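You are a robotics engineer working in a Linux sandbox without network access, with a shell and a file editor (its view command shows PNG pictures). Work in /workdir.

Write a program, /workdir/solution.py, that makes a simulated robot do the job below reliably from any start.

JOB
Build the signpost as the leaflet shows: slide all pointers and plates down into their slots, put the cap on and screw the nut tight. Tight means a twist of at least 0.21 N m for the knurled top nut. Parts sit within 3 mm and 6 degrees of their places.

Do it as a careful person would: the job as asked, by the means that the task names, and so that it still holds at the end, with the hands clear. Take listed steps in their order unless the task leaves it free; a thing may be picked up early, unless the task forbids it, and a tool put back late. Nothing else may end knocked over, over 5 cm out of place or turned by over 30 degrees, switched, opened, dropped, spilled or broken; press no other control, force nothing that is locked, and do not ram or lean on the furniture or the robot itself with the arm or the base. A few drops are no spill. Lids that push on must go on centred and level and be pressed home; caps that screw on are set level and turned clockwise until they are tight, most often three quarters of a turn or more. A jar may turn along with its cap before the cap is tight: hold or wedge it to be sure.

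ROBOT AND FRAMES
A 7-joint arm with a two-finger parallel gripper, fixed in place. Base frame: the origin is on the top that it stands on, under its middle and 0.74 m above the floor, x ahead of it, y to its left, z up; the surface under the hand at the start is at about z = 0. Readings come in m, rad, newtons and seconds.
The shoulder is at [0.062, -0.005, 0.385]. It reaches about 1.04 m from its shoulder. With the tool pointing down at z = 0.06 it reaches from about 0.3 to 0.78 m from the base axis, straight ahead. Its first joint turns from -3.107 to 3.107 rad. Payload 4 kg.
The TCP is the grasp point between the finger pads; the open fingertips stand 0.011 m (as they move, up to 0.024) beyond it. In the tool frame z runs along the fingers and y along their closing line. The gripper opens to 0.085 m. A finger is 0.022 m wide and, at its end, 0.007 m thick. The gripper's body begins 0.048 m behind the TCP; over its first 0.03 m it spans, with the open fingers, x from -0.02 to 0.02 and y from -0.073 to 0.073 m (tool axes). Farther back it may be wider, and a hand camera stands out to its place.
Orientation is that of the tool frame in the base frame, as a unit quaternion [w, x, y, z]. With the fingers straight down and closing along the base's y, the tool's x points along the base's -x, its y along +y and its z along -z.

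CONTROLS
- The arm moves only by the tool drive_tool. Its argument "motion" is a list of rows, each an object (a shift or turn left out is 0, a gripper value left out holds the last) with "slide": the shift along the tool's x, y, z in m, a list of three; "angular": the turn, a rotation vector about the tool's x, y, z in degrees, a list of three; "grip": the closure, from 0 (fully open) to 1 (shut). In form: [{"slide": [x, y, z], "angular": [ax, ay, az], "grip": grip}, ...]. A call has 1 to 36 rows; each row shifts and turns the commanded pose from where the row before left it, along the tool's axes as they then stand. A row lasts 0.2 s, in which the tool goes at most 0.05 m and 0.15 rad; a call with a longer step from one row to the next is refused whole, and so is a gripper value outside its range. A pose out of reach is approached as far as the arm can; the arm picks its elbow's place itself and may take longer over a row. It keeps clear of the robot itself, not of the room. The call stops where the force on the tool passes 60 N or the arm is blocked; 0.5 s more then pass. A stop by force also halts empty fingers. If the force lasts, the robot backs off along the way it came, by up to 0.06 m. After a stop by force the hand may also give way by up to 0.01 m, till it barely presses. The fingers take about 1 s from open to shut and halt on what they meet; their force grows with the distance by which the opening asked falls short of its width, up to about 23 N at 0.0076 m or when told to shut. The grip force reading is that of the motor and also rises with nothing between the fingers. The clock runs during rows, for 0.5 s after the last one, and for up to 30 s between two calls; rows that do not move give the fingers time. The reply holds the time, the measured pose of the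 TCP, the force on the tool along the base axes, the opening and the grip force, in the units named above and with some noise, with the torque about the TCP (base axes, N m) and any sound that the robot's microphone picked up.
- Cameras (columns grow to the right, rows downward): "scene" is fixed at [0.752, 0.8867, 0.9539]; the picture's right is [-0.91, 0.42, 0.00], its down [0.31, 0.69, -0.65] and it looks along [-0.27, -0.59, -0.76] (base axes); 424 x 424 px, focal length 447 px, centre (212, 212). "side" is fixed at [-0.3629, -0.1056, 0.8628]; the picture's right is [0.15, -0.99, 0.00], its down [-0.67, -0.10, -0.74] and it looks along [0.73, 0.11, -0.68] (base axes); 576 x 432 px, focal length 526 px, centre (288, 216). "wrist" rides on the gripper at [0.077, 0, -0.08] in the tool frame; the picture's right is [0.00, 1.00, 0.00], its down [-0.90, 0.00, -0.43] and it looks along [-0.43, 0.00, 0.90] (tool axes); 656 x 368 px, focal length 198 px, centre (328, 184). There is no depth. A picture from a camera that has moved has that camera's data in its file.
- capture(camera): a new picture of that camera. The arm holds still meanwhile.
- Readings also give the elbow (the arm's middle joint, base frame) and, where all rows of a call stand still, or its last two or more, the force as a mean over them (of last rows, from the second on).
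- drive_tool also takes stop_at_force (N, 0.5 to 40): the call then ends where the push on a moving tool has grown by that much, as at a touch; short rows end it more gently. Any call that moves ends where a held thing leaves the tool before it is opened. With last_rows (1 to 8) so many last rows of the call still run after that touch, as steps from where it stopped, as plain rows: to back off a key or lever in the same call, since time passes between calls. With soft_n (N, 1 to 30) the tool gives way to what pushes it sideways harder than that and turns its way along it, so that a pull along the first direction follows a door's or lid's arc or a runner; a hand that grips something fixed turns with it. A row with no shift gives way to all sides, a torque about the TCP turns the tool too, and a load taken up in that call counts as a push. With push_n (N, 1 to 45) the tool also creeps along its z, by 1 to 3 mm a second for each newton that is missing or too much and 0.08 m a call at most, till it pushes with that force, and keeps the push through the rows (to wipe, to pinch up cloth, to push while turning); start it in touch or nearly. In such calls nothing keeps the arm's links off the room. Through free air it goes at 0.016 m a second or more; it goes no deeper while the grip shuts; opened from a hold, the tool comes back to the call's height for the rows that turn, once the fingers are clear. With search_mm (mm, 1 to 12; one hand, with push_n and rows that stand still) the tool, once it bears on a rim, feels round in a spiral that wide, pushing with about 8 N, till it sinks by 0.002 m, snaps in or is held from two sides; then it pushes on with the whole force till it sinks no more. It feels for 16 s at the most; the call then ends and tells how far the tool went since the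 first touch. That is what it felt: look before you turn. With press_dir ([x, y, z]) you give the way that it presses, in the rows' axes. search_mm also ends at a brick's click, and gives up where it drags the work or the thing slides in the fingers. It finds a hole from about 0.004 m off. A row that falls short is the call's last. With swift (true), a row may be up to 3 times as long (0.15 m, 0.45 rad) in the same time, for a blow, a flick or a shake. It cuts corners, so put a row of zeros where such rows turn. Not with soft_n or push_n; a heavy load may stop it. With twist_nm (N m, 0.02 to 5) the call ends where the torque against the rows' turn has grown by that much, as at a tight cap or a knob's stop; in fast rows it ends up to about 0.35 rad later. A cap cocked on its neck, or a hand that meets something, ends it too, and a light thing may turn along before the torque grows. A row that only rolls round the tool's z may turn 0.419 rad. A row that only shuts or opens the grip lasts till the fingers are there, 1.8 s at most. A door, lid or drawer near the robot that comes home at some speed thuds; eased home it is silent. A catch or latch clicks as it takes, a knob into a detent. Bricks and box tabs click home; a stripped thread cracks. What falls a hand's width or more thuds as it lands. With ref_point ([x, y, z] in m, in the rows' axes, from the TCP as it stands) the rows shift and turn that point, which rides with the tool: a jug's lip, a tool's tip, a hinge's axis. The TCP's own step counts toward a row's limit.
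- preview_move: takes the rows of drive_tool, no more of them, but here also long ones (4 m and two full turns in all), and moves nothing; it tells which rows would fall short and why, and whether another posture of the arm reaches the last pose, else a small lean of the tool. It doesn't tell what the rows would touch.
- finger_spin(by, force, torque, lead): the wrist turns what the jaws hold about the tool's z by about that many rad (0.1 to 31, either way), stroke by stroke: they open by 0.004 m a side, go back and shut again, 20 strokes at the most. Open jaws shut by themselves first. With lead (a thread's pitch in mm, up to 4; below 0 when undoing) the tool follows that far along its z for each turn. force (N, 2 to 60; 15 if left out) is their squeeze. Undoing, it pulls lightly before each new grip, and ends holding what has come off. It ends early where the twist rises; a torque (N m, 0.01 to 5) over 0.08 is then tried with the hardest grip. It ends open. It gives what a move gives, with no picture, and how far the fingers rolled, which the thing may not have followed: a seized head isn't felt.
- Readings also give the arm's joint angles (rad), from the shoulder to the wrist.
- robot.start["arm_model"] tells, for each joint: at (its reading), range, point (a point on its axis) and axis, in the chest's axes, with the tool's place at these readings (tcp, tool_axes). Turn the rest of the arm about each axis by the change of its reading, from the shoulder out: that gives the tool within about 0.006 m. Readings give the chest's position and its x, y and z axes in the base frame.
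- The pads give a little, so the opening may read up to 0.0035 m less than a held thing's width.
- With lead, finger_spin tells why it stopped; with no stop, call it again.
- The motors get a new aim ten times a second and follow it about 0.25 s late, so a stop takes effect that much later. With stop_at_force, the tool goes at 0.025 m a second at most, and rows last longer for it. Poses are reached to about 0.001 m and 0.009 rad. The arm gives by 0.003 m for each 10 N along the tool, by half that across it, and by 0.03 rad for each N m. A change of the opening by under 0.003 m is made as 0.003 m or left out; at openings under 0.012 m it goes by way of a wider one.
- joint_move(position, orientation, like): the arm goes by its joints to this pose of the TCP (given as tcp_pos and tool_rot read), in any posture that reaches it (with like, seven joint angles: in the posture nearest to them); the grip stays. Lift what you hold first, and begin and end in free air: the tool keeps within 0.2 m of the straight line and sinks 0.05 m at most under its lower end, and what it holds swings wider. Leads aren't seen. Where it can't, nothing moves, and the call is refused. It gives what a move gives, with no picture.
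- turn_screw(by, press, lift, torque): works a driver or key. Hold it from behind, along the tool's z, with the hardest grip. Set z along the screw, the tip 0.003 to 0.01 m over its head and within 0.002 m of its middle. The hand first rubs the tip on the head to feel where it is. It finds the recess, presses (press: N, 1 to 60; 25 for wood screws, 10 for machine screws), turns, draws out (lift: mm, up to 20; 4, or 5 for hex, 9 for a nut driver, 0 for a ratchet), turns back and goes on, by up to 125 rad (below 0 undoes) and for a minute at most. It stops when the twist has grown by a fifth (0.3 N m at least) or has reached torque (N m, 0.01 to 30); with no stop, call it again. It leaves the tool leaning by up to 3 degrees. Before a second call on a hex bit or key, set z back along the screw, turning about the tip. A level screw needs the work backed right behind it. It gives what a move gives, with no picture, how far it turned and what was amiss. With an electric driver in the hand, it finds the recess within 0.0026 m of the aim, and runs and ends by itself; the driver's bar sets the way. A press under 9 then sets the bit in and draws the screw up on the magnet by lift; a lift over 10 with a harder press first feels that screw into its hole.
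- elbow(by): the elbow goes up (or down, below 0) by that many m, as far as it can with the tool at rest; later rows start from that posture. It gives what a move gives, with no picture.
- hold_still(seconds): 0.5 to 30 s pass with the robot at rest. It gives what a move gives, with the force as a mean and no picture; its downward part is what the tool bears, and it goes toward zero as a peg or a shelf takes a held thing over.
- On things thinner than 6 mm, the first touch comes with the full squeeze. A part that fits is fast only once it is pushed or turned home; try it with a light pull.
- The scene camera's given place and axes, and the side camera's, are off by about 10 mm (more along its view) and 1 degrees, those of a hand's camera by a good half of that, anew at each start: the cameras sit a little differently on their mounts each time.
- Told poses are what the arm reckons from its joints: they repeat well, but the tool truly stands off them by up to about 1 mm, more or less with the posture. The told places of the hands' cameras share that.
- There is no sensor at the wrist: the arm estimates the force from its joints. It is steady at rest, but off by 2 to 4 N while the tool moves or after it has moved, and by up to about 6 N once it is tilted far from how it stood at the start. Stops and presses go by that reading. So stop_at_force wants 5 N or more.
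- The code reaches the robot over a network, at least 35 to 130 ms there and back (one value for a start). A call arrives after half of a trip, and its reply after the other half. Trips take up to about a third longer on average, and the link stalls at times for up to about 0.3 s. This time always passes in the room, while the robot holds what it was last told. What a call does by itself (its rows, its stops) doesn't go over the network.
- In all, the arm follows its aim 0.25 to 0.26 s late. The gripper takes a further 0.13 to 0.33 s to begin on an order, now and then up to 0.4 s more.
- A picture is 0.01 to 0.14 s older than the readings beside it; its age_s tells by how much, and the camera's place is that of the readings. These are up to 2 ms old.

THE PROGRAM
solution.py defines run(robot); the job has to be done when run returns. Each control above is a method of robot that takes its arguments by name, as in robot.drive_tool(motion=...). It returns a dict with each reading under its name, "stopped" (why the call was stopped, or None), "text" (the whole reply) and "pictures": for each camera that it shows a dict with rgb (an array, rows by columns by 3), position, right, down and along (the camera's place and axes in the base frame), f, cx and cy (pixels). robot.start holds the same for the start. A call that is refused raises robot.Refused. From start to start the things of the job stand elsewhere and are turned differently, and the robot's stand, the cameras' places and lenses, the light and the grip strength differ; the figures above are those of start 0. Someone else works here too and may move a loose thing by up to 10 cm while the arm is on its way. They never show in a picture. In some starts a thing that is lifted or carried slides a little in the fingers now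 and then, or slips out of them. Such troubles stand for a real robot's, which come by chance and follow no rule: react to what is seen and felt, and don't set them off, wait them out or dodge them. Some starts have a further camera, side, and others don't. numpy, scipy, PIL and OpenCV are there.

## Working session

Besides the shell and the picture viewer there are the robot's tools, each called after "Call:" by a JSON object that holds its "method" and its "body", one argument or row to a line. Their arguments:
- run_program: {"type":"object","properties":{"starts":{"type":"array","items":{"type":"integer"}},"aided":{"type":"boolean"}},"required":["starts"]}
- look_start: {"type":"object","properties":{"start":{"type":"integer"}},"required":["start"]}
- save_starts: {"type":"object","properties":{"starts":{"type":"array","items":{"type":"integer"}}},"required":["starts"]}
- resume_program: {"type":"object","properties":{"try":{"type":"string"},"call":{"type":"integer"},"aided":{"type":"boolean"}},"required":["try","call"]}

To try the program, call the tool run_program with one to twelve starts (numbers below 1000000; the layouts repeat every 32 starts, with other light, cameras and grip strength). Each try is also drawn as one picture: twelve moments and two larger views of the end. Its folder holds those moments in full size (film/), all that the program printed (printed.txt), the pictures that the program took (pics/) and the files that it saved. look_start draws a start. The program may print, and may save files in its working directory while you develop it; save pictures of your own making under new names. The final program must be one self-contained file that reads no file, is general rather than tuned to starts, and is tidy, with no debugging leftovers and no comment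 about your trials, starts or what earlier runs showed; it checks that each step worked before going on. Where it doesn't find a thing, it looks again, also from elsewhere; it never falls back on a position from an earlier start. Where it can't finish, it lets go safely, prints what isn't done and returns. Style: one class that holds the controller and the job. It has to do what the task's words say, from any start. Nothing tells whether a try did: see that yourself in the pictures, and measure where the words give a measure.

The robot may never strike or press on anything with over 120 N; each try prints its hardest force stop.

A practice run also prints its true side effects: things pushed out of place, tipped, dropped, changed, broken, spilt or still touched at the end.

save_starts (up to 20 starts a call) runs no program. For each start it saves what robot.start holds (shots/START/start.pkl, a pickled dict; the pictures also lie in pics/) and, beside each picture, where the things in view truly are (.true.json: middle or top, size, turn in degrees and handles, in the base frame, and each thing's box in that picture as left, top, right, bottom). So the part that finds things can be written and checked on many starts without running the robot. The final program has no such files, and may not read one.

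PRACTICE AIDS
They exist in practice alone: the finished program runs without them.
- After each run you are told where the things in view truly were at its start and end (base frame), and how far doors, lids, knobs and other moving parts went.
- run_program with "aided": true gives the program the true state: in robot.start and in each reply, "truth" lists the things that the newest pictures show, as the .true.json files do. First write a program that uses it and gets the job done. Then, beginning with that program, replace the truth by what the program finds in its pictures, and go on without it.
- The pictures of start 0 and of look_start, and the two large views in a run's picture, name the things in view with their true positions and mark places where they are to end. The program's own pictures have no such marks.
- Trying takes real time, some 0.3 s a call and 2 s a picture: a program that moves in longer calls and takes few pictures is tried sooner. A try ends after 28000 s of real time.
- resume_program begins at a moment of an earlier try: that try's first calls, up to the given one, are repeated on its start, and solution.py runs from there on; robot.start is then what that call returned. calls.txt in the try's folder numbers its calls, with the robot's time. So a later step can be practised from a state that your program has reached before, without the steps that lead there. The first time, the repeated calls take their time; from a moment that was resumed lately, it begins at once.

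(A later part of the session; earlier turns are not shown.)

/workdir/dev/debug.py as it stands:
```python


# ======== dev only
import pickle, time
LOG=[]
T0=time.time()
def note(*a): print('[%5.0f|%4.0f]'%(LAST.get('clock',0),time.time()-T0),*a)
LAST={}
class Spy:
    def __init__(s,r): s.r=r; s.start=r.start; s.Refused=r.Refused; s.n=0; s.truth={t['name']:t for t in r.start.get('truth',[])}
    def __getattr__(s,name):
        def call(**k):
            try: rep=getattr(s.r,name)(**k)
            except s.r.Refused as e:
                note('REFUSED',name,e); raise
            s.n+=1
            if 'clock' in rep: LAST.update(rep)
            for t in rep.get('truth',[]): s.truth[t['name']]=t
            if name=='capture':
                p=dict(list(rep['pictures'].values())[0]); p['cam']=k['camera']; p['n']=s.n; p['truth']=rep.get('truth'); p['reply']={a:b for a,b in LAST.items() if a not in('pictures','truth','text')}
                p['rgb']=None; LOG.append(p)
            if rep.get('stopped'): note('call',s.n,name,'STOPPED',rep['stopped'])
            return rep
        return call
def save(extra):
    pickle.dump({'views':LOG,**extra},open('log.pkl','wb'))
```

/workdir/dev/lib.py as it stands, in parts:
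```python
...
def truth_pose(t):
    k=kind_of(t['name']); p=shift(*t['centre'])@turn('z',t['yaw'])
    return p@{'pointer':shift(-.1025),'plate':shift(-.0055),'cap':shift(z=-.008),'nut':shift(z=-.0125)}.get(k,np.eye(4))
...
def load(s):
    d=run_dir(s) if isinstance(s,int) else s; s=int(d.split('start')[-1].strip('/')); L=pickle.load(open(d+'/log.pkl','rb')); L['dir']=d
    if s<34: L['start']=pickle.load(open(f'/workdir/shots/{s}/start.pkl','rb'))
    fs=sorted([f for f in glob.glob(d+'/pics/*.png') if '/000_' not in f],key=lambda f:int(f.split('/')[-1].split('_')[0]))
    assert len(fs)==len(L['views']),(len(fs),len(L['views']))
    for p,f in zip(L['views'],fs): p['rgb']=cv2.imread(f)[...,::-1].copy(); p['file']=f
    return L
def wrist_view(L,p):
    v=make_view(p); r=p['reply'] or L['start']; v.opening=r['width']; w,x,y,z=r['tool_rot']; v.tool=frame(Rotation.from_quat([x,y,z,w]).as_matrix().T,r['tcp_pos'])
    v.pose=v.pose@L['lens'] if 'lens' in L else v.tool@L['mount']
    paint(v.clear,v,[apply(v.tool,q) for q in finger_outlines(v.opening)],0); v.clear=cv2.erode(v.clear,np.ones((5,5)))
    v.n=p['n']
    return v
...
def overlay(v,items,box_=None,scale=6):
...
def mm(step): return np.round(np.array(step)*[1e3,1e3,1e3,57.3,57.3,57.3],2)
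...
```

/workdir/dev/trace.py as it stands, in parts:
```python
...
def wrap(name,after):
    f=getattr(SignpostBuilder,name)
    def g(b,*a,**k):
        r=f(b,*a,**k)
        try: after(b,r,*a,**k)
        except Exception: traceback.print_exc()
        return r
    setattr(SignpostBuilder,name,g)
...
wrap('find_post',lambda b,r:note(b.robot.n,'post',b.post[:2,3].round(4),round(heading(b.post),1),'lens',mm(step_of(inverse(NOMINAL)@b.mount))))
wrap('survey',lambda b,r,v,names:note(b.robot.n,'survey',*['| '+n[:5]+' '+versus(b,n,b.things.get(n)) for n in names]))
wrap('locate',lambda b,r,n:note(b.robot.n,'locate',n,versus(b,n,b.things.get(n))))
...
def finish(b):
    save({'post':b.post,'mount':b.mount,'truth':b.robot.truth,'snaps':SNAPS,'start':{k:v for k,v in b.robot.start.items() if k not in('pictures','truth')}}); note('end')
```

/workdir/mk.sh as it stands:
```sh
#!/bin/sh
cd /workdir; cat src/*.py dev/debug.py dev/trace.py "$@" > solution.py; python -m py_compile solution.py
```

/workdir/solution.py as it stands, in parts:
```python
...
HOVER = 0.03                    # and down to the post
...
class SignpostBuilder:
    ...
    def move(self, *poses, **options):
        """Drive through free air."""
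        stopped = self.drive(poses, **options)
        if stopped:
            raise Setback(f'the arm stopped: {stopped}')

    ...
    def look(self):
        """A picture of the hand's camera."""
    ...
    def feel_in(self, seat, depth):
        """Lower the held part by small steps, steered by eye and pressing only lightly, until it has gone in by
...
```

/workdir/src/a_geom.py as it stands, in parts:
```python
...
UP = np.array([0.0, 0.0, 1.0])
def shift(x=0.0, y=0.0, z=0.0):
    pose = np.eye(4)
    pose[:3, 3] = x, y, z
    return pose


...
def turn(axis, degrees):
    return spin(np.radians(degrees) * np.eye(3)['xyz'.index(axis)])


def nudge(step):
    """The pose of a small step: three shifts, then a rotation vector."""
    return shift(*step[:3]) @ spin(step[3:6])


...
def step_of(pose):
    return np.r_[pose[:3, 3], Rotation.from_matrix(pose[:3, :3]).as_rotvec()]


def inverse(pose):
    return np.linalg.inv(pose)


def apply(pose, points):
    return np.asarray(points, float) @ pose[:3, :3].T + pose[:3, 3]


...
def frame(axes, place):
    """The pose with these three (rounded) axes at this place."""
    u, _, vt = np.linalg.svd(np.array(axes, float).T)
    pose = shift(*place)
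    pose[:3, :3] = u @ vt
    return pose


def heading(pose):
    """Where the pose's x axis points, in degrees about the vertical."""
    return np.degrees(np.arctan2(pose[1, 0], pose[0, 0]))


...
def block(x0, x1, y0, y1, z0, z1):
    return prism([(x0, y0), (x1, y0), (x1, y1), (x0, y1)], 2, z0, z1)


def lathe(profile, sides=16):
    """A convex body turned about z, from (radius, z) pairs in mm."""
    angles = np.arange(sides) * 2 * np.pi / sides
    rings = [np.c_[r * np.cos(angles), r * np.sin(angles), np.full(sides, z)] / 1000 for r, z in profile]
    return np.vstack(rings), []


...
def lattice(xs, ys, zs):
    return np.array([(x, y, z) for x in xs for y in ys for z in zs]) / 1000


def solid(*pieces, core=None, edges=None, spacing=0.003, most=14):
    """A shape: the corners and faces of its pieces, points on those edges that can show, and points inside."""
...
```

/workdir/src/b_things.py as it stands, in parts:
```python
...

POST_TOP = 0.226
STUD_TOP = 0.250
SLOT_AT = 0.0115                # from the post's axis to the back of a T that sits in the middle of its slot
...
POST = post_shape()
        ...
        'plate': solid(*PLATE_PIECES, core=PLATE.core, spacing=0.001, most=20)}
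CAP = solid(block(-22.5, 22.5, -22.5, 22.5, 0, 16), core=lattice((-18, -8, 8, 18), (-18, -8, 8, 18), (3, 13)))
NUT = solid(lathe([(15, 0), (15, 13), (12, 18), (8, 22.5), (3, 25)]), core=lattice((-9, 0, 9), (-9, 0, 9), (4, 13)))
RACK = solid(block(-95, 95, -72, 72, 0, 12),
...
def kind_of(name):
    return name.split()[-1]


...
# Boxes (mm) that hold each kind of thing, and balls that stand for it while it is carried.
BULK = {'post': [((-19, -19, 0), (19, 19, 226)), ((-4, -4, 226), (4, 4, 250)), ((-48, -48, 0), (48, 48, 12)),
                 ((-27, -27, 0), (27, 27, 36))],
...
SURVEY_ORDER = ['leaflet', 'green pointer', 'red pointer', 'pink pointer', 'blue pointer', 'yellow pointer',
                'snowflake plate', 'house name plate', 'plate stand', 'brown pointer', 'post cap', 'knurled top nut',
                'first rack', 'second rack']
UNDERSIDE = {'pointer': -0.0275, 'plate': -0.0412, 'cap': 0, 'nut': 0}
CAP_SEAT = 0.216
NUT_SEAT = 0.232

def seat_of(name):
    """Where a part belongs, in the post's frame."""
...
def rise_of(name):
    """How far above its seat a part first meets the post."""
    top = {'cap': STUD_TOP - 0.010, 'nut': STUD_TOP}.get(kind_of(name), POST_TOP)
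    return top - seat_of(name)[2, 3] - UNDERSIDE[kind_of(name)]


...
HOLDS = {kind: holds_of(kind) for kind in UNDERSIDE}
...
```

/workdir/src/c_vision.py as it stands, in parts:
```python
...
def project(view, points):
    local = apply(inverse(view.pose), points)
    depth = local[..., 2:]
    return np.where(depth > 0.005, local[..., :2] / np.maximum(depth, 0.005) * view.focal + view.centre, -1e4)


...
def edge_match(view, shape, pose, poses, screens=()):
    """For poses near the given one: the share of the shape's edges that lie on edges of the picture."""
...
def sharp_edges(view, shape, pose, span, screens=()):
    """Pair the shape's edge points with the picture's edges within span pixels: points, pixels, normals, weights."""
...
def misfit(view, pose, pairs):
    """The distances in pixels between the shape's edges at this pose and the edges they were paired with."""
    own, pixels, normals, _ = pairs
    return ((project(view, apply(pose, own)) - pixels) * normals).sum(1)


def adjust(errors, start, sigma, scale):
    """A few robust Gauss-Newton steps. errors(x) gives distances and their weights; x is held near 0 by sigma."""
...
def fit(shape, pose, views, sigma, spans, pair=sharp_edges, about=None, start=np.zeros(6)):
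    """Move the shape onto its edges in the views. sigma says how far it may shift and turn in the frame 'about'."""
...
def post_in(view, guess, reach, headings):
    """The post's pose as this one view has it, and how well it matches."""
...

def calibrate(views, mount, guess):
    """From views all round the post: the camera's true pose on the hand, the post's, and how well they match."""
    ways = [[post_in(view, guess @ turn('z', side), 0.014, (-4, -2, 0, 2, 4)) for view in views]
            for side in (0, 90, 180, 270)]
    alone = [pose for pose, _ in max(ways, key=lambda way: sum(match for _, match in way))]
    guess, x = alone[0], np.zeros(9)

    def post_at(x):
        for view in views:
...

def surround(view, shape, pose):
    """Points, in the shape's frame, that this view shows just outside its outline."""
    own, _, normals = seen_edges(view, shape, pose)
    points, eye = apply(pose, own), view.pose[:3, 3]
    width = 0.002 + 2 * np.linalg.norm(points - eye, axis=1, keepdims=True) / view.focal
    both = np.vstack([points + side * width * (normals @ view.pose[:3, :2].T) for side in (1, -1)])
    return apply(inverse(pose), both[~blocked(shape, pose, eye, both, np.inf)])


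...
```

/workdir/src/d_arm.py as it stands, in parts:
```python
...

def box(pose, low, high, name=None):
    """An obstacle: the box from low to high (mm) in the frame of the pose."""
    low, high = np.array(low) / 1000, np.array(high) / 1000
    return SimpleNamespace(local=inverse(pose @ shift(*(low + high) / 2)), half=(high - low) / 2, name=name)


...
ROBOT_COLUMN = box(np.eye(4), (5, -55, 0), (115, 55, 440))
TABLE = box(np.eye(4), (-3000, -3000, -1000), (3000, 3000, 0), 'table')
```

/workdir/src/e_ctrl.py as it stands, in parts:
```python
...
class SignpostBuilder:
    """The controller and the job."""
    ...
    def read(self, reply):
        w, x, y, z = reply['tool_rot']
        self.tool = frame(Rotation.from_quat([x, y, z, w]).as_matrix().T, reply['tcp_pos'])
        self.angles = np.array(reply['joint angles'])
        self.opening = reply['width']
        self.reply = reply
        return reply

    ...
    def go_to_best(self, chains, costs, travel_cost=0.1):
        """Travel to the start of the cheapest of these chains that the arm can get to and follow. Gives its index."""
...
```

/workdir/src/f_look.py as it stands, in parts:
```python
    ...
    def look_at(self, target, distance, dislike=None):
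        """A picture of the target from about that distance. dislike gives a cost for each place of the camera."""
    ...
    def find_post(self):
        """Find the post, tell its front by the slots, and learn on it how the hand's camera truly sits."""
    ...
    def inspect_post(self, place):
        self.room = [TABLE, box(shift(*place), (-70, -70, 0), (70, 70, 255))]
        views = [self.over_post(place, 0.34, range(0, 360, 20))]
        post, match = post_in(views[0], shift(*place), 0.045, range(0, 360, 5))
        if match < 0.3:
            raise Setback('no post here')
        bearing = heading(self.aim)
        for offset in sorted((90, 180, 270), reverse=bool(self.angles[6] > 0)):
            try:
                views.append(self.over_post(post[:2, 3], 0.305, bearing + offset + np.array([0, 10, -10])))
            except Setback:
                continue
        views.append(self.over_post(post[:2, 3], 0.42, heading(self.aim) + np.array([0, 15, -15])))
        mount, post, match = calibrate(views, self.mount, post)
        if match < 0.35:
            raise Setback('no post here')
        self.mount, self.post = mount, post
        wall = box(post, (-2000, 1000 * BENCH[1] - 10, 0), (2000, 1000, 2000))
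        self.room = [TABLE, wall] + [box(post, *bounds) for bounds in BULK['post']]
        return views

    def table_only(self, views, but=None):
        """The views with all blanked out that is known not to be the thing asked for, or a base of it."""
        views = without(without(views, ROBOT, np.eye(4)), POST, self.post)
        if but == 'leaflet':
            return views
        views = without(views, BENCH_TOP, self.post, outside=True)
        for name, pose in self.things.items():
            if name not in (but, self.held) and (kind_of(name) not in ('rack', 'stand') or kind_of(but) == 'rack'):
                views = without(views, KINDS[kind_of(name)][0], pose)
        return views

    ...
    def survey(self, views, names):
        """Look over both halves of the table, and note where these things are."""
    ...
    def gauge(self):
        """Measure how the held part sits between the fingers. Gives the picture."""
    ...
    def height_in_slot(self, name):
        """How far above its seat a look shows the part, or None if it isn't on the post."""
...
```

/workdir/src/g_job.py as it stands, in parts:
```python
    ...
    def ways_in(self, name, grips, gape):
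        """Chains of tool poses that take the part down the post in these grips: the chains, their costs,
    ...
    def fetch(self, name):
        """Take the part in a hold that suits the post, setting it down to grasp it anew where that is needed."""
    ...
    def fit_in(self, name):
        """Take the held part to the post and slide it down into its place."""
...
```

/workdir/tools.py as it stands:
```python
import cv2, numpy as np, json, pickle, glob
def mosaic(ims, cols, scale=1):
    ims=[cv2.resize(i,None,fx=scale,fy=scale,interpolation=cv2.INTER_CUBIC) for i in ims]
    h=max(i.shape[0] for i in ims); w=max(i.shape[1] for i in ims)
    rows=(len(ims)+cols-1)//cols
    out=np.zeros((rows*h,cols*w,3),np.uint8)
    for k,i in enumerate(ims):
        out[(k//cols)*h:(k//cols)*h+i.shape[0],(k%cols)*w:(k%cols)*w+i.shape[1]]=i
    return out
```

```bash
cd /workdir && export OMP_NUM_THREADS=1 OPENBLAS_NUM_THREADS=1 && sed -i 's/^POST_TOP = 0.226/POST_TOP = 0.227/; s/^STUD_TOP = 0.250/STUD_TOP = 0.247/; s/(19, 19, 226)), ((-4, -4, 226), (4, 4, 250))/(19, 19, 227)), ((-4, -4, 227), (4, 4, 247))/; s/^CAP_SEAT = 0.216/CAP_SEAT = 0.217/; s/^NUT_SEAT = 0.232/NUT_SEAT = 0.233/' src/b_things.py && sed -i "s/    if s<34: L\['start'\]/    if 'start' not in L: L['start']/" dev/lib.py && cat > dev/calib2.py <<'E'
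exec(open('/workdir/dev/lib.py').read())
NOMINAL=frame([[0,1,0],[-.903,0,-.4297],[-.4297,0,.903]],[.077,0,-.08])
for s in (0,1,7,8):
    L=load(f'runs/015_start{s}')
    V=[wrist_view(L,p) for p in L['views'] if p['cam']=='wrist']
    V=V[-17:]
    m0,post0,q=calibrate(V[:5],L['mount'],L['post'])
    print(s,'upright',mm(step_of(inverse(NOMINAL)@m0)),post0[:2,3].round(4),heading(post0).round(2),q.round(2))
    x=np.zeros(16)
    def warp(own,x):
        o=own.copy(); top=o[:,2]>.1
        o[top,2]+=x[9]; 
        for a in (0,1):
            c=np.abs(own[:,a])*1000; oth=np.abs(own[:,1-a])*1000
            for val,k in ((19,10),(15.9,11),(11.05,12),(7.5,13),(2.55,14),(48,15)):
                sel=np.abs(c-val)<1e-3; o[sel,a]+=np.sign(o[sel,a])*x[k]
        return o
    def post_at(x):
        for v in V: v.pose=v.tool@m0@nudge(x[:6])
        return post0@nudge([x[6],x[7],0,0,0,x[8]])
    for free in (1e-7,.003):
      x=np.zeros(16); sig=np.array([.008,.008,.012,.01,.01,.01,.02,.02,.1]+[free]*7)
      for span in (3,2,1.5,1.2):
        P=post_at(x); pairs=[sharp_edges(v,POST,P,span) for v in V]; w=np.concatenate([p[3] for p in pairs])
        def err(x):
            P=post_at(x); return np.concatenate([misfit(v,P,(warp(p[0],x),)+p[1:]) for v,p in zip(V,pairs)]),w
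        x=adjust(err,x,sig,.4*span)
      e=err(x)[0]
      print('   all    ',mm(step_of(inverse(NOMINAL)@m0@nudge(x[:6]))),post_at(x)[:2,3].round(4),heading(post_at(x)).round(2),(x[9:]*1000).round(2),np.median(np.abs(e[w>.5])).round(2))
    P=post_at(x)
    print('   per view',[tuple(mm(step_of(inverse(P)@fit(POST,P,[v],np.array([.002,.002,0,0,0,0]),(2,1.5,1.2))))[:2].round(1).tolist()) for v in V])
E
python dev/calib2.py
```

```text
0 upright [-2.    2.75 -4.86 -0.83 -0.52 -0.19] [0.5232 0.1138] -134.87 0.81
   all     [-2.03  3.08 -4.47 -0.75 -0.5  -0.23] [0.5232 0.1138] -134.8 [-0. -0. -0. -0.  0.  0.  0.] 0.17
   all     [-2.06  2.91 -4.01 -0.74 -0.5  -0.21] [0.5232 0.1138] -134.84 [-0.22 -0.08 -0.07 -0.03  0.01  0.    0.14] 0.16
   per view [(-0.0, -0.1), (0.2, -0.0), (-0.2, 0.1), (0.0, -0.0), (0.2, 0.2), (-0.0, 0.1), (-0.1, 0.1), (0.0, 0.2), (-0.2, 0.0), (-0.1, -0.0), (0.0, -0.2), (0.0, 0.0), (0.2, -0.1), (0.4, -0.1), (0.6, 0.2), (-0.1, 0.0), (-0.1, 0.0)]
1 upright [-8.33 -2.11  1.88 -0.58 -0.09 -0.13] [0.5011 0.3397] 0.6 0.85
   all     [-7.44 -1.72  2.22 -0.47 -0.39  0.33] [0.501  0.3397] 0.02 [-0. -0. -0. -0.  0.  0.  0.] 0.24
   all     [-7.6  -2.27  3.17 -0.5  -0.35  0.33] [0.501  0.3397] -0.01 [-0.63 -0.15 -0.09 -0.11  0.02  0.07  0.03] 0.2
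   per view [(-0.2, 0.1), (0.3, 0.3), (0.2, 0.1), (0.0, -0.1), (0.3, 0.0), (0.2, 0.0), (0.3, 0.2), (-0.1, 0.1), (-0.0, 0.2), (0.2, 0.2), (-0.3, 0.7), (-0.1, 0.0), (-1.1, 0.4), (0.1, -0.1), (-0.7, -0.4), (-0.3, -0.0), (0.4, -0.2)]
7 upright [ -4.3    4.08 -14.88   0.04   0.09   0.12] [ 0.3391 -0.2   ] -89.98 0.81
   all     [ -4.56   4.09 -14.02   0.07   0.18   0.07] [ 0.3393 -0.2   ] -89.94 [-0. -0. -0.  0. -0. -0.  0.] 0.2
   all     [ -4.6    3.93 -13.64   0.07   0.18   0.07] [ 0.3393 -0.1999] -89.94 [-0.17 -0.07 -0.27  0.03 -0.16 -0.08 -0.11] 0.19
   per view [(0.1, -0.1), (-0.0, -0.0), (0.1, -0.1), (0.0, -0.2), (0.1, 0.2), (-0.2, 0.0), (0.3, 0.3), (-0.1, 0.0), (-0.4, 0.4), (0.4, 0.0), (0.2, 0.0), (-0.1, -0.0), (-0.2, 0.1), (-0.2, 0.3), (0.3, -0.1), (0.0, 0.1), (0.0, -0.0)]
8 upright [-4.06 -1.2   7.96 -0.41  0.31  0.18] [ 0.4526 -0.0287] -134.59 0.82
   all     [-3.82 -1.11  8.47 -0.37  0.18  0.5 ] [ 0.4526 -0.0288] -134.95 [-0. -0. -0. -0.  0. -0.  0.] 0.21
   all     [-3.71 -1.39  8.83 -0.37  0.14  0.56] [ 0.4526 -0.0287] -135.03 [-0.46 -0.04 -0.07 -0.03  0.01 -0.01  0.09] 0.16
   per view [(0.0, 0.1), (-0.0, 0.2), (0.1, 0.2), (-0.3, -0.3), (-0.2, -0.2), (0.1, 0.1), (-0.5, 0.4), (0.0, -0.0), (-0.3, -0.1), (-0.1, 0.2), (0.1, -0.5), (0.0, -0.2), (0.3, -0.2), (-0.1, 0.4), (0.4, 0.2), (0.0, 0.2), (0.1, 0.5)]
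```

```bash
cd /workdir && python - <<'E'
p='src/c_vision.py'; s=open(p).read()
a=s.index('def calibrate('); b=s.index('def surround(')
s=s[:a]+'''def calibrate(views, mount, post, rough):
    """From views all round the post: the camera's true pose on the hand, the post's, and how well they match.
    rough says that neither is known well enough yet to pair the post's edges with those of the pictures."""
    x, sigma = np.zeros(9), np.array([0.008, 0.008, 0.012, 0.01, 0.01, 0.01, 0.02, 0.02, 0.1])

    def post_at(x):
        for view in views:
            view.pose = view.tool @ mount @ nudge(x[:6])
        return post @ nudge([x[6], x[7], 0, 0, 0, x[8]])

    if rough:
        ways = [[post_in(view, post @ turn('z', side), 0.014, (-4, -2, 0, 2, 4)) for view in views]
                for side in (0, 90, 180, 270)]
        alone = [pose for pose, _ in max(ways, key=lambda way: sum(match for _, match in way))]
        post, top = alone[0], POST.points[POST.points[:, 2] > 0.1][::4]
        marks = [project(view, apply(pose, top)) for view, pose in zip(views, alone)]

        def mark_errors(x):
            points = apply(post_at(x), top)
            error = np.concatenate([(project(view, points) - mark).ravel() for view, mark in zip(views, marks)])
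            return error, np.ones(len(error))
        for scale in (20, 5, 2):
            x = adjust(mark_errors, x, sigma, scale)
    for span in (3, 3, 2, 1.5, 1.2, 1.2):
        pairs = [sharp_edges(view, POST, post_at(x), span) for view in views]
        weights = np.concatenate([p[3] for p in pairs])
        x = adjust(lambda x: (np.concatenate([misfit(view, post_at(x), p) for view, p in zip(views, pairs)]), weights),
                   x, sigma, 0.4 * span)
    pose = post_at(x)
    return mount @ nudge(x[:6]), pose, np.mean([edge_match(view, POST, pose, pose[None])[0] for view in views])


'''+s[b:]
open(p,'w').write(s)
p='src/f_look.py'; s=open(p).read()
s=s.replace("calibrate(views, self.mount, post)","calibrate(views, self.mount, post, rough=True)")
s=s.replace('''    def table_only(self''','''    def refine_post(self, views):
        """Slanted views of the post's top settle what the upright ones leave open."""
        top, slanted = apply(self.post, [0, 0, POST_TOP]), []
        for side in (30, 150, 270):
            wanted = top + 0.13 * apply(self.post @ turn('z', side) @ turn('y', 55), UP) - 0.13 * self.post[:3, 3]
            slanted.append(self.look_at(top, 0.13, lambda eyes: 40 * np.linalg.norm(eyes - wanted, axis=1)))
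        self.mount, self.post, _ = calibrate(views + slanted, self.mount, self.post, rough=False)

    def table_only(self''')
s=s.replace("wanted = top + 0.13 * apply(self.post @ turn('z', side) @ turn('y', 55), UP) - 0.13 * self.post[:3, 3]","wanted = apply(self.post @ shift(z=POST_TOP) @ turn('z', side) @ turn('y', 55), 0.13 * UP)")
open(p,'w').write(s)
p='src/b_things.py'; s=open(p).read()
s=s.replace("""CAP = solid(block(-22.5, 22.5, -22.5, 22.5, 0, 16), core=lattice((-18, -8, 8, 18), (-18, -8, 8, 18), (3, 13)))""","""CAP = solid(block(-22.5, 22.5, -22.5, 22.5, 0, 16), core=lattice((-18, -8, 8, 18), (-18, -8, 8, 18), (3, 13)),
            spacing=0.0015)""")
open(p,'w').write(s)
p='dev/trace.py'; s=open(p).read()
s=s.replace("wrap('survey'","wrap('refine_post',lambda b,r,v:note(b.robot.n,'post',b.post[:2,3].round(4),round(heading(b.post),1),'lens',mm(step_of(inverse(NOMINAL)@b.mount))))\nwrap('survey'")
s=s.replace("""_read=""","""_move=SignpostBuilder.sight_post
def sight(b,view,guess):
    post=_move(b,view,guess)
    if VERBOSE:
        P=view.tool@b.in_hand; seat=seat_of(b.held)
        e=step_of(inverse(post@shift(z=rise_of(b.held))@seat@shift(z=UNDERSIDE[kind_of(b.held)]))@P@shift(z=UNDERSIDE[kind_of(b.held)]))
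        print('      ',b.robot.n,mm(e),'post',mm(step_of(inverse(b.post)@post))[:2],'lag',((b.tool[:3,3]-b.aim[:3,3])@(post@seat)[:3,:3]*1000).round(1),'F',(np.array(b.reply['force'])@(post@seat)[:3,:3]).round(1))
    return post
VERBOSE=True
SignpostBuilder.sight_post=sight
_read=""")
open(p,'w').write(s)
E
cat > dev/e7.py <<'E'
def run(robot):
    spy=Spy(robot); b=SignpostBuilder(spy)
    try:
        v=b.find_post(); b.survey(v,SURVEY_ORDER); b.refine_post(v)
        b.fetch('post cap'); b.fit_in('post cap')
        b.height_in_slot('post cap')
        b.done.append('post cap')
        b.fetch('knurled top nut')
        name=b.held
        chains, costs, ways = b.ways_in(name, [inverse(b.in_hand)], HOLDS['nut'].gape[b.hold])
        _, seat, short = ways[b.go_to_best(chains, costs)]
        b.gauge()
    except Exception: traceback.print_exc()
    finally: finish(b)
E
./mk.sh dev/e7.py
```

```text
(no output)
```

Call:
{"method": "run_program", "body": {
  "starts": [0],
  "aided": true
}}

```text
start 0: the program ran to its end; ended at 146 s after 97 calls; force stops 0; side effects: sign knob is still touched; picture: runs/016_start0/film.png
truly, at the start (base frame, m): yellow pointer middle [0.629, 0.472, 0.028], turned 58.0 degrees; pink pointer middle [0.64, 0.182, 0.028], turned -153.0 degrees; brown pointer middle [0.802, 0.343, 0.04], turned 46.0 degrees; blue pointer middle [0.414, -0.085, 0.028], turned 130.0 degrees; red pointer middle [0.348, 0.219, 0.028], turned 56.0 degrees; green pointer middle [0.19, -0.236, 0.028], turned 133.0 degrees; snowflake plate middle [0.497, 0.251, 0.051], turned 135.0 degrees; house name plate middle [0.56, 0.315, 0.051], turned 135.0 degrees; post cap middle [0.222, 0.2, 0.008], turned -7.0 degrees; knurled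 top nut middle [0.306, -0.249, 0.013], turned -120.0 degrees
truly, at the end (base frame, m): yellow pointer middle [0.629, 0.472, 0.028], turned 58.0 degrees; pink pointer middle [0.64, 0.182, 0.028], turned -153.0 degrees; brown pointer middle [0.802, 0.343, 0.04], turned 46.0 degrees; blue pointer middle [0.414, -0.085, 0.028], turned 130.0 degrees; red pointer middle [0.348, 0.219, 0.028], turned 56.0 degrees; green pointer middle [0.19, -0.236, 0.028], turned 133.0 degrees; snowflake plate middle [0.497, 0.251, 0.051], turned 135.0 degrees; house name plate middle [0.56, 0.315, 0.051], turned 135.0 degrees; post cap middle [0.524, 0.113, 0.225], turned -135.0 degrees; knurled top nut middle [0.523, 0.113, 0.285], turned -48.0 degrees; plate stand middle [0.529, 0.283, 0.013], turned -135.0 degrees
w-0 tilt1/0 | plate d[-1  1  0] yaw0 tilt0/0 | brown d[-258  -43  -41] yaw0 tilt90/0 | post  d[ 0 -1  0] yaw-0 tilt2/0 | knurl d[ 0 -1 -1] yaw0 tilt0/0 | first [793. 335.  14.] | secon [ 212. -110.   14.]
[   65|  80] 23 post [0.5232 0.1138] -135.0 lens [-1.8  3.2 -4.1 -0.7 -0.6 -0.1]
[   76|  90] 29 locate post cap d[0 0 0] yaw-0 tilt0/0
[   91| 105] 39  gauge (x-2 z27 l-15) w 0.0451 [-0.4  0.1  0.2  0.   0.9  0. ] d[0 0 0] yaw-0 tilt1/0
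[   98| 117] 43  gauge (x-2 z27 l-15) w 0.0451 [-0.4  0.1  0.2  0.   0.4 -0. ] d[-1  1  0] yaw0 tilt1/1
       45 [  0.1  -0.5  30.1   0.   -0.3 -89.9] post [ 0.2 -0.1] lag [ 0.3 -0.5  0.1] F [-0.5  0.1  0.9]
       47 [ -0.3   0.2  10.3   0.2   0.1 -89.9] post [ 0.  -0.1] lag [-0.4 -0.3 -0.1] F [-0.8  0.7  0.1]
       49 [ -0.    0.2   4.3  -0.3   0.4 -90.3] post [-0.1 -0.1] lag [-0.4 -0.1 -0.2] F [ 0.1 -0.4  0.5]
       51 [  0.    0.4   2.7  -0.3   0.4 -90.3] post [-0.1 -0.2] lag [-0.2  0.   0.1] F [ 0.3 -0.4  0.5]
       53 [  0.4  -0.1   1.    0.2   0.1 -89.9] post [-0.1 -0.1] lag [ 0.1 -0.2  0. ] F [-0.1  0.4  0.4]
       55 [  0.4   0.   -0.7  -0.   -0.4 -89.9] post [-0.1 -0.3] lag [ 0.1 -0.1  0. ] F [-0.6  0.6  0.6]
       57 [  0.2   0.2  -2.5  -0.1  -0.3 -89.9] post [-0.1 -0.3] lag [ 0.2  0.1 -0.1] F [-0.1 -0.1  0.6]
       59 [  0.4   0.4  -3.6   0.2   0.2 -90.5] post [-0.1 -0.2] lag [0.5 0.3 0.6] F [0.  0.6 1. ]
       61 [ -0.8  -0.4  -5.6   0.3   0.  -89.9] post [0.1 0.1] lag [-0.4 -0.1 -0.3] F [-0.   0.   0.8]
       63 [  0.3  -0.5  -7.7   0.2   0.1 -89.9] post [0.  0.3] lag [ 0.3 -0.2 -0.4] F [-0.2  0.9  1. ]
       65 [  0.3  -0.7  -9.2  -0.6  -0.  -89.8] post [-0.1  0.5] lag [ 0.6 -0.1  0.2] F [-1.5  0.1  0.6]
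       67 [ -0.    0.4 -11.5   0.2   0.2 -90.5] post [-0.   0.6] lag [ 0.3  0.4 -0.6] F [-1.5 -0.2  1.5]
       69 [ -0.4  -0.1 -12.9   0.2   0.2 -89.9] post [0.  0.8] lag [-0.   0.2  0.3] F [-1.5 -1.2  2.3]
       71 [ -0.   -0.3 -15.2  -0.1  -0.3 -89.9] post [-0.1  0.6] lag [-0.1  0.  -0.6] F [-0.7  0.8  1. ]
       73 [ -0.2  -0.3 -16.8  -0.1  -0.3 -89.9] post [-0.2  0.3] lag [-0.3 -0.3  0.1] F [-0.3  0.4  0.9]
[  111| 143] 73  feel_in True
[  115| 147] 76  let go
[  116| 149] 78 height post cap -0.002 d[-1  1  0] yaw0 tilt0/0
[  127| 159] 84 locate knurled top nut d[0 1 4] yaw0 tilt0/0
[  140| 171] 93  gauge (x0 z25 l-0) w 0.03 [ 0.3  0.  -0.5  0.  -0.2 -0. ] d[1 0 4] yaw0 tilt0/0
[  146| 180] 97  gauge (x0 z25 l-0) w 0.03 [ 0.4  0.  -0.6  0.  -0.4 -0. ] d[0 1 4] yaw0 tilt0/0
[  146| 180] end
```

```bash
cd /workdir && python - <<'E'
exec(open('/workdir/dev/lib.py').read())
L=load('runs/016_start0')
ims=[]
for p in L['views']:
    if p['n']>=79:
        v=wrist_view(L,p); t=[t for t in p['truth'] if 'nut' in t['name']][0]; P=truth_pose(t)
        if p['n']<=90: P[2,3]=0
        c=project(v,apply(P,[0,0,.012])).astype(int); r=45 if p['n']>90 else 30
        print(p['n'],t['centre'],t['size'])
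        ims.append(cv2.resize(overlay(v,[(NUT,P)],(c[0]-r,c[1]-r,c[0]+r,c[1]+r),8),(500,500)))
cv2.imwrite('/tmp/a.png',mosaic(ims,3))
E
```

```text
82 [0.306, -0.249, 0.013] [0.03, 0.03, 0.025]
84 [0.306, -0.249, 0.013] [0.03, 0.03, 0.025]
88 [0.306, -0.249, 0.013] [0.03, 0.03, 0.025]
93 [0.305, -0.248, 0.058] [0.03, 0.03, 0.025]
97 [0.523, 0.113, 0.285] [0.03, 0.03, 0.025]
```

View /tmp/a.png

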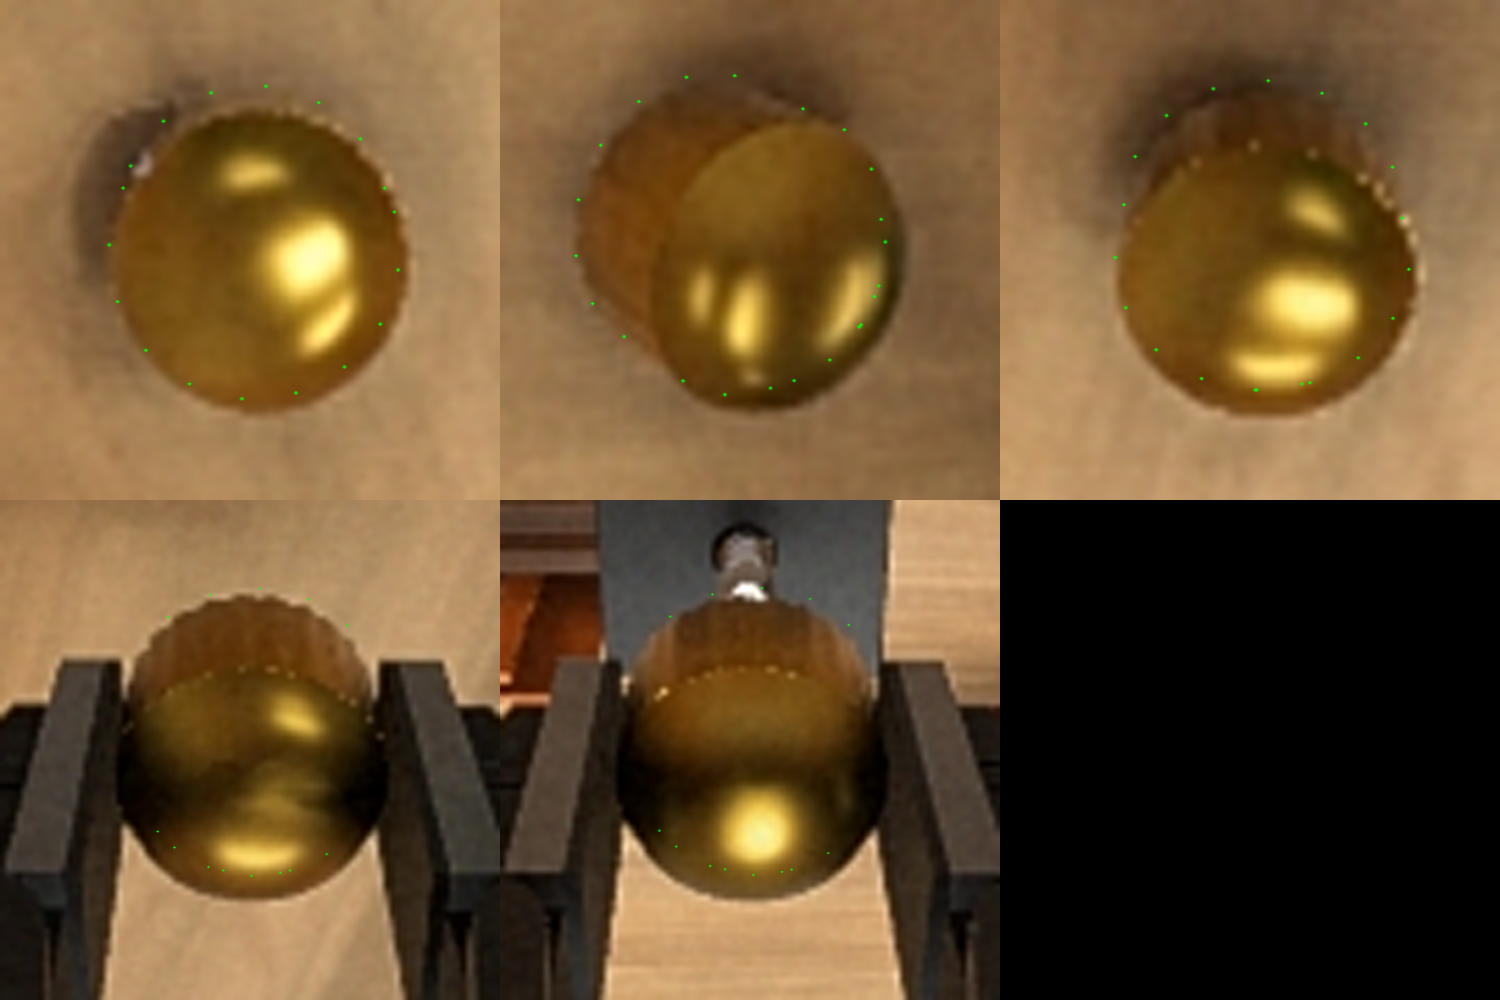

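```bash
cd /workdir && python - <<'E'
exec(open('/workdir/dev/lib.py').read())
L=load('runs/016_start0')
V=[wrist_view(L,p) for p in L['views'] if p['n']>=79]
def nut(r,h,d): return solid(lathe([(r,0),(r,h)]+[(r*np.cos(a),h+d*np.sin(a)) for a in (.35,.7,1.05,1.4)],32),core=NUT.core)
P0=shift(.306,-.249,0); g=inverse(V[3].tool)@shift(.305,-.248,.0455)
res=[]
for r,h,d in product((14.5,14.75,15),(14,16,18,19),(5,6,7,8,9,10)):
    N=nut(r,h,d)
    P=fit(N,P0,V[:3],np.array([.002,.002,0,0,0,0]),(3,2,1.5,1.5))
    Q=fit(N,V[3].tool@g,V[3:4],np.array([.002,.002,.001,0,0,0]),(3,2,1.5,1.5))
    e=np.concatenate([misfit(v,p,sharp_edges(v,N,p,2)) for v,p in zip(V[:4],[P,P,P,Q])])
    res.append((np.abs(e).mean().round(3),r,h,d,P[:3,3].round(4),Q[:3,3].round(4)))
for x in sorted(res,key=lambda x:x[0])[:8]: print(x)
_,r,h,d,p,q=min(res,key=lambda x:x[0]); N=nut(r,h,d); ims=[]
for v,P in zip(V,[shift(*p)]*3+[shift(*q),V[4].tool@inverse(V[3].tool)@shift(*q)]):
    c=project(v,apply(P,[0,0,.012])).astype(int); rr=45 if v.n>90 else 30
    ring=solid(lathe([(r,h-.01),(r,h)],32),core=NUT.core)
    ims.append(cv2.resize(overlay(v,[(N,P),(ring,P,(0,0,255))],(c[0]-rr,c[1]-rr,c[0]+rr,c[1]+rr),8),(400,400)))
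cv2.imwrite('/tmp/a.png',mosaic(ims[1:4],3))
E
```

```text
(np.float64(0.329), 14.75, 18, 5, array([ 0.3058, -0.2485, -0.    ]), array([ 0.3055, -0.2476,  0.0454]))
(np.float64(0.332), 14.5, 18, 5, array([ 0.3059, -0.2484,  0.    ]), array([ 0.3055, -0.2477,  0.0456]))
(np.float64(0.342), 14.5, 18, 6, array([ 0.3059, -0.2485,  0.    ]), array([ 0.3055, -0.2478,  0.0454]))
(np.float64(0.382), 14.75, 16, 10, array([ 0.3059, -0.2485,  0.    ]), array([ 0.3056, -0.2476,  0.0454]))
(np.float64(0.4), 14.75, 18, 6, array([ 0.3058, -0.2485, -0.    ]), array([ 0.3052, -0.2478,  0.0454]))
(np.float64(0.4), 15, 16, 9, array([ 0.3059, -0.2484,  0.    ]), array([ 0.3055, -0.2474,  0.0454]))
(np.float64(0.403), 14.5, 18, 7, array([ 0.306 , -0.2485, -0.    ]), array([ 0.3054, -0.2479,  0.0453]))
(np.float64(0.403), 15, 16, 8, array([ 0.3059, -0.2484,  0.    ]), array([ 0.3057, -0.2473,  0.0455]))
```

View /tmp/a.png

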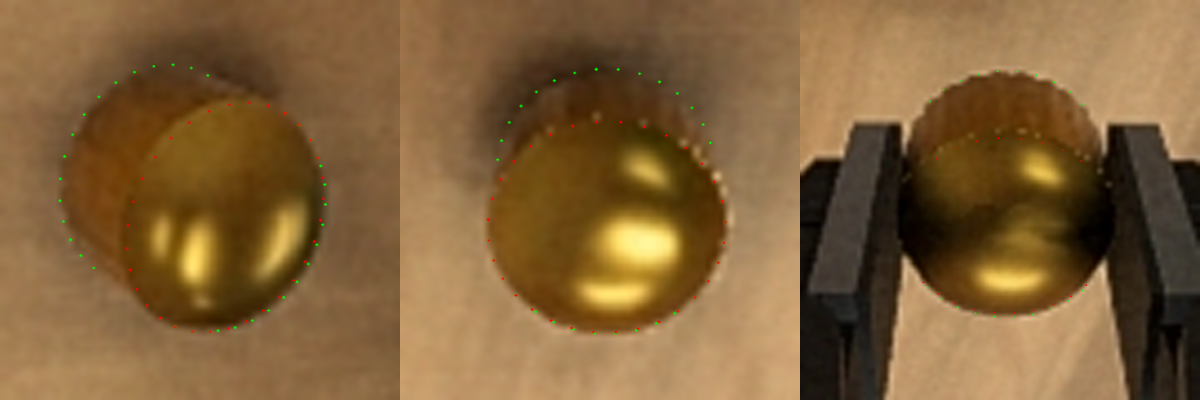

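```bash
cd /workdir && python - <<'E'
p='src/b_things.py'; s=open(p).read()
s=s.replace("""NUT = solid(lathe([(15, 0), (15, 13), (12, 18), (8, 22.5), (3, 25)]), core=lattice((-9, 0, 9), (-9, 0, 9), (4, 13)))""","""NUT = solid(lathe([(14.7, 0), (14.7, 18), (13.7, 20), (11, 22), (3, 25)], 32),
            core=lattice((-9, 0, 9), (-9, 0, 9), (8, 18)))""")
open(p,'w').write(s)
E
cat > dev/mkres.py <<'E'
import sys,pickle,base64,glob
exec(open('/workdir/dev/lib.py').read())
def build(run,n,script,done=()):
    L=pickle.load(open(f'/workdir/runs/{run}/log.pkl','rb'))
    k=max(k for k in L['snaps'] if k<=n); state={'snap':L['snaps'][k],'start':L['start']}
    src=''.join(open(f).read() for f in sorted(glob.glob('/workdir/src/*.py')))+open('/workdir/dev/debug.py').read()+open('/workdir/dev/trace.py').read()
    src+='\nimport base64\nSTATE=pickle.loads(base64.b64decode(%r))\n'%base64.b64encode(pickle.dumps(state))
    src+='''
def resumed(robot):
    robot.start={**STATE['start'],**robot.start}
    spy=Spy(robot); spy.n=%d; b=SignpostBuilder(spy); b.__dict__.update(STATE['snap']); b.aim=b.tool
    return b
'''%n
    open('/workdir/solution.py','w').write(src+open(script).read()); print('snap',k,state['snap']['held'],state['snap']['done'])
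build(sys.argv[1],int(sys.argv[2]),sys.argv[3])
E
cat > dev/e9.py <<'E'
def run(robot):
    b=resumed(robot); spy=b.robot
    try:
        b.fetch('knurled top nut')
        name=b.held
        chains, costs, ways = b.ways_in(name, [inverse(b.in_hand)], HOLDS['nut'].gape[b.hold])
        _, seat, short = ways[b.go_to_best(chains, costs)]
        b.gauge()
        b.move(shift(z=rise_of(name) + HOVER) @ b.post @ seat @ inverse(b.in_hand))
        b.feel_in(seat,.012)
        note(spy.n,b.angles,b.tool[:3,3])
        for k in range(3):
            r=b.read(spy.finger_spin(by=6.3,force=15,torque=.3,lead=1.5)); note(spy.n,r['text'],b.angles[6]); b.look(); note(spy.truth[name])
    except Exception: traceback.print_exc()
    finally: finish(b)
E
sed -n 76,81p runs/016_start0/calls.txt; python dev/mkres.py 016_start0 79 dev/e9.py
```

```text
76 114.8 s drive_tool
77 116.4 s joint_move
78 116.4 s capture
79 119.4 s joint_move
80 121.5 s joint_move
81 122.8 s joint_move
snap 79 None ['post cap']
```

Call:
{"method": "resume_program", "body": {
  "try": "016_start0",
  "call": 79,
  "aided": true
}}

```text
start 0: the program ran to its end; ended at 138 s after 12 calls; force stops 0; side effects: sign knob is still touched; picture: runs/017_start0/film.png
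truly, at the start (base frame, m): yellow pointer middle [0.629, 0.472, 0.028], turned 58.0 degrees; pink pointer middle [0.64, 0.182, 0.028], turned -153.0 degrees; brown pointer middle [0.802, 0.343, 0.04], turned 46.0 degrees; blue pointer middle [0.414, -0.085, 0.028], turned 130.0 degrees; red pointer middle [0.348, 0.219, 0.028], turned 56.0 degrees; green pointer middle [0.19, -0.236, 0.028], turned 133.0 degrees; snowflake plate middle [0.497, 0.251, 0.051], turned 135.0 degrees; house name plate middle [0.56, 0.315, 0.051], turned 135.0 degrees; post cap middle [0.222, 0.2, 0.008], turned -7.0 degrees; knurled top nut middle [0.306, -0.249, 0.013], turned -120.0 degrees
truly, at the end (base frame, m): yellow pointer middle [0.629, 0.472, 0.028], turned 58.0 degrees; pink pointer middle [0.64, 0.182, 0.028], turned -153.0 degrees; brown pointer middle [0.802, 0.343, 0.04], turned 46.0 degrees; blue pointer middle [0.414, -0.085, 0.028], turned 130.0 degrees; red pointer middle [0.348, 0.219, 0.028], turned 56.0 degrees; green pointer middle [0.19, -0.236, 0.028], turned 133.0 degrees; snowflake plate middle [0.497, 0.251, 0.051], turned 135.0 degrees; house name plate middle [0.56, 0.315, 0.051], turned 135.0 degrees; post cap middle [0.524, 0.113, 0.225], turned -135.0 degrees; knurled top nut middle [0.305, -0.248, 0.057], turned -120.0 degrees; pointer stand middle [0.212, -0.11, 0.014], turned -138.0 degrees; leaflet middle [0.52, -0.325, 0.133], turned -135.0 degrees
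[  126| 116] 83 locate knurled top nut d[0 0 0] yaw-0 tilt0/0
[  138| 129] 91  gauge (x3 z27 l13*) w 0.0296 [-1.1 -0.   0.6  0.   0.  -0. ] d[0 1 1] yaw-0 tilt0/0
Traceback (most recent call last):
  File "solution.py", line 1654, in run
    b.fetch('knurled top nut')
    ~~~~~~~^^^^^^^^^^^^^^^^^^^
  File "solution.py", line 1504, in fetch
    self.park(working)
    ~~~~~~~~~^^^^^^^^^
  File "solution.py", line 1485, in park
    chains, costs, poses = self.parking_costs(name, working)
                           ~~~~~~~~~~~~~~~~~~^^^^^^^^^^^^^^^
  File "solution.py", line 1420, in parking_costs
    if gaps(carried(at[:1], opened[PAD_BALLS:]), [TABLE])[0] > 0.004:
       ~~~~~~~~~~~~~~~~~~~~~~~~~~~~~~~~~~~~~~~~~~~~~~~~~~^^^
IndexError: index 0 is out of bounds for axis 0 with size 0
[  138| 129] end
```

```bash
cd /workdir && sed -i 's/b.aim=b.tool$/b.aim=b.tool; b.room[0]=TABLE/' dev/mkres.py && python - <<'E'
p='/workdir/src/d_arm.py'; s=open(p).read()
s=s.replace("def box(pose, low, high, name=None):","def box(pose, low, high):").replace(", name=name)",")").replace(", 'table')",")")
open(p,'w').write(s)
E
python dev/mkres.py 016_start0 79 dev/e9.py
```

```text
snap 79 None ['post cap']
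```

Call:
{"method": "resume_program", "body": {
  "try": "016_start0",
  "call": 79,
  "aided": true
}}

```text
start 0: the program ran to its end; ended at 272 s after 60 calls; force stops 0; side effects: none; picture: runs/018_start0/film.png
truly, at the start (base frame, m): yellow pointer middle [0.629, 0.472, 0.028], turned 58.0 degrees; pink pointer middle [0.64, 0.182, 0.028], turned -153.0 degrees; brown pointer middle [0.802, 0.343, 0.04], turned 46.0 degrees; blue pointer middle [0.414, -0.085, 0.028], turned 130.0 degrees; red pointer middle [0.348, 0.219, 0.028], turned 56.0 degrees; green pointer middle [0.19, -0.236, 0.028], turned 133.0 degrees; snowflake plate middle [0.497, 0.251, 0.051], turned 135.0 degrees; house name plate middle [0.56, 0.315, 0.051], turned 135.0 degrees; post cap middle [0.222, 0.2, 0.008], turned -7.0 degrees; knurled top nut middle [0.306, -0.249, 0.013], turned -120.0 degrees
truly, at the end (base frame, m): yellow pointer middle [0.629, 0.472, 0.028], turned 58.0 degrees; pink pointer middle [0.64, 0.182, 0.028], turned -153.0 degrees; brown pointer middle [0.802, 0.343, 0.04], turned 46.0 degrees; blue pointer middle [0.414, -0.085, 0.028], turned 130.0 degrees; red pointer middle [0.348, 0.219, 0.028], turned 56.0 degrees; green pointer middle [0.19, -0.236, 0.028], turned 133.0 degrees; snowflake plate middle [0.497, 0.251, 0.051], turned 135.0 degrees; house name plate middle [0.56, 0.315, 0.051], turned 135.0 degrees; post cap middle [0.524, 0.113, 0.225], turned -135.0 degrees; knurled top nut middle [0.523, 0.113, 0.249], turned -34.0 degrees; plate stand middle [0.529, 0.283, 0.013], turned -135.0 degrees; pointer stand middle [0.794, 0.334, 0.014], turned -134.0 degrees
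-1.1  -6.6  -0.2  -0.1 119.9] post [0.1 0.6] lag [ 0.2 -3.   1.7] F [-0.2 -5.6  3.6]
       126 [  0.2  -1.   -6.7   0.2   0.2 120.2] post [-0.1  0.5] lag [ 0.4 -3.5  1.6] F [ 0.4 -7.2  4.2]
       128 [  0.2  -0.9  -6.7   0.1   0.3 120.2] post [-0.1  0.4] lag [ 0.5 -3.9  1.7] F [ 0.6 -7.1  4.5]
       130 [  0.2  -0.7  -6.7   0.1   0.3 120.2] post [-0.1  0.4] lag [ 0.6 -4.2  1.7] F [ 0.5 -7.   4.5]
       132 [  0.1  -0.1  -6.5  -0.3  -0.  119.8] post [-0.1  0.5] lag [ 0.5 -3.9  1.9] F [ 0.7 -8.1  4.5]
[  171|  80] 133  feel_in False
[  171|  80] 133 [ 0.239  0.534 -0.005  1.616  0.016  0.99  -1.042] [0.5243 0.1128 0.2656]
[  205| 119] 134 clock: 205.0
tcp_pos: [0.5229, 0.1144, 0.2646]
tool_rot: [0.007, 0.921, -0.389, 0.015]
force: [0.9, 0.5, -0.1]
mean force: [0.89, 0.61, 0.09]
ft_torque: [-0.1, 0.07, 0.0]
width: 0.0447
gripper_force: 0.0
joint angles: [0.476, 0.534, 0.33, 1.646, -0.166, 0.976, -0.897]
elbow: [0.254, 0.094, 0.7459]
chest position: [0.0, -0.0002, 0.3848]
chest axes: [[1.0, 0.0, 0.0], [0.0, 1.0, 0.0], [0.0, 0.0, 1.0]]
fingers rolled: 6.301
strokes: 4 -0.897
[  205| 120] {'name': 'knurled top nut', 'centre': [0.523, 0.113, 0.252], 'size': [0.03, 0.03, 0.025], 'yaw': -31.0, 'tilt': 0, 'foot_top_z': [0.239, 0.264]}
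[  239| 157] 136 clock: 238.6
tcp_pos: [0.5229, 0.1142, 0.2628]
tool_rot: [0.009, 0.916, -0.4, 0.02]
force: [0.0, 0.7, 0.2]
mean force: [-0.07, 0.7, 0.42]
ft_torque: [-0.29, 0.09, 0.05]
width: 0.0447
gripper_force: 0.1
joint angles: [0.51, 0.538, 0.374, 1.655, -0.183, 0.965, -0.908]
elbow: [0.252, 0.1009, 0.745]
chest position: [0.0, -0.0002, 0.3848]
chest axes: [[1.0, 0.0, 0.0], [0.0, 1.0, 0.0], [0.0, 0.0, 1.0]]
fingers rolled: 6.301
strokes: 4 -0.908
[  239| 158] {'name': 'knurled top nut', 'centre': [0.523, 0.113, 0.251], 'size': [0.03, 0.03, 0.025], 'yaw': -33.0, 'tilt': 0, 'foot_top_z': [0.238, 0.263]}
[  272| 195] 138 clock: 272.2
tcp_pos: [0.5229, 0.1142, 0.2611]
tool_rot: [0.011, 0.913, -0.408, 0.021]
force: [0.4, 0.4, 0.0]
mean force: [0.39, 0.34, -0.02]
ft_torque: [-0.14, 0.02, -0.14]
width: 0.0447
gripper_force: 0.0
joint angles: [0.531, 0.543, 0.4, 1.656, -0.195, 0.963, -0.916]
elbow: [0.2517, 0.106, 0.744]
chest position: [0.0, -0.0002, 0.3848]
chest axes: [[1.0, 0.0, 0.0], [0.0, 1.0, 0.0], [0.0, 0.0, 1.0]]
fingers rolled: 6.301
strokes: 4 -0.916
[  272| 195] {'name': 'knurled top nut', 'centre': [0.523, 0.113, 0.249], 'size': [0.03, 0.03, 0.025], 'yaw': -34.0, 'tilt': 0, 'foot_top_z': [0.237, 0.262]}
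[  272| 195] end
```

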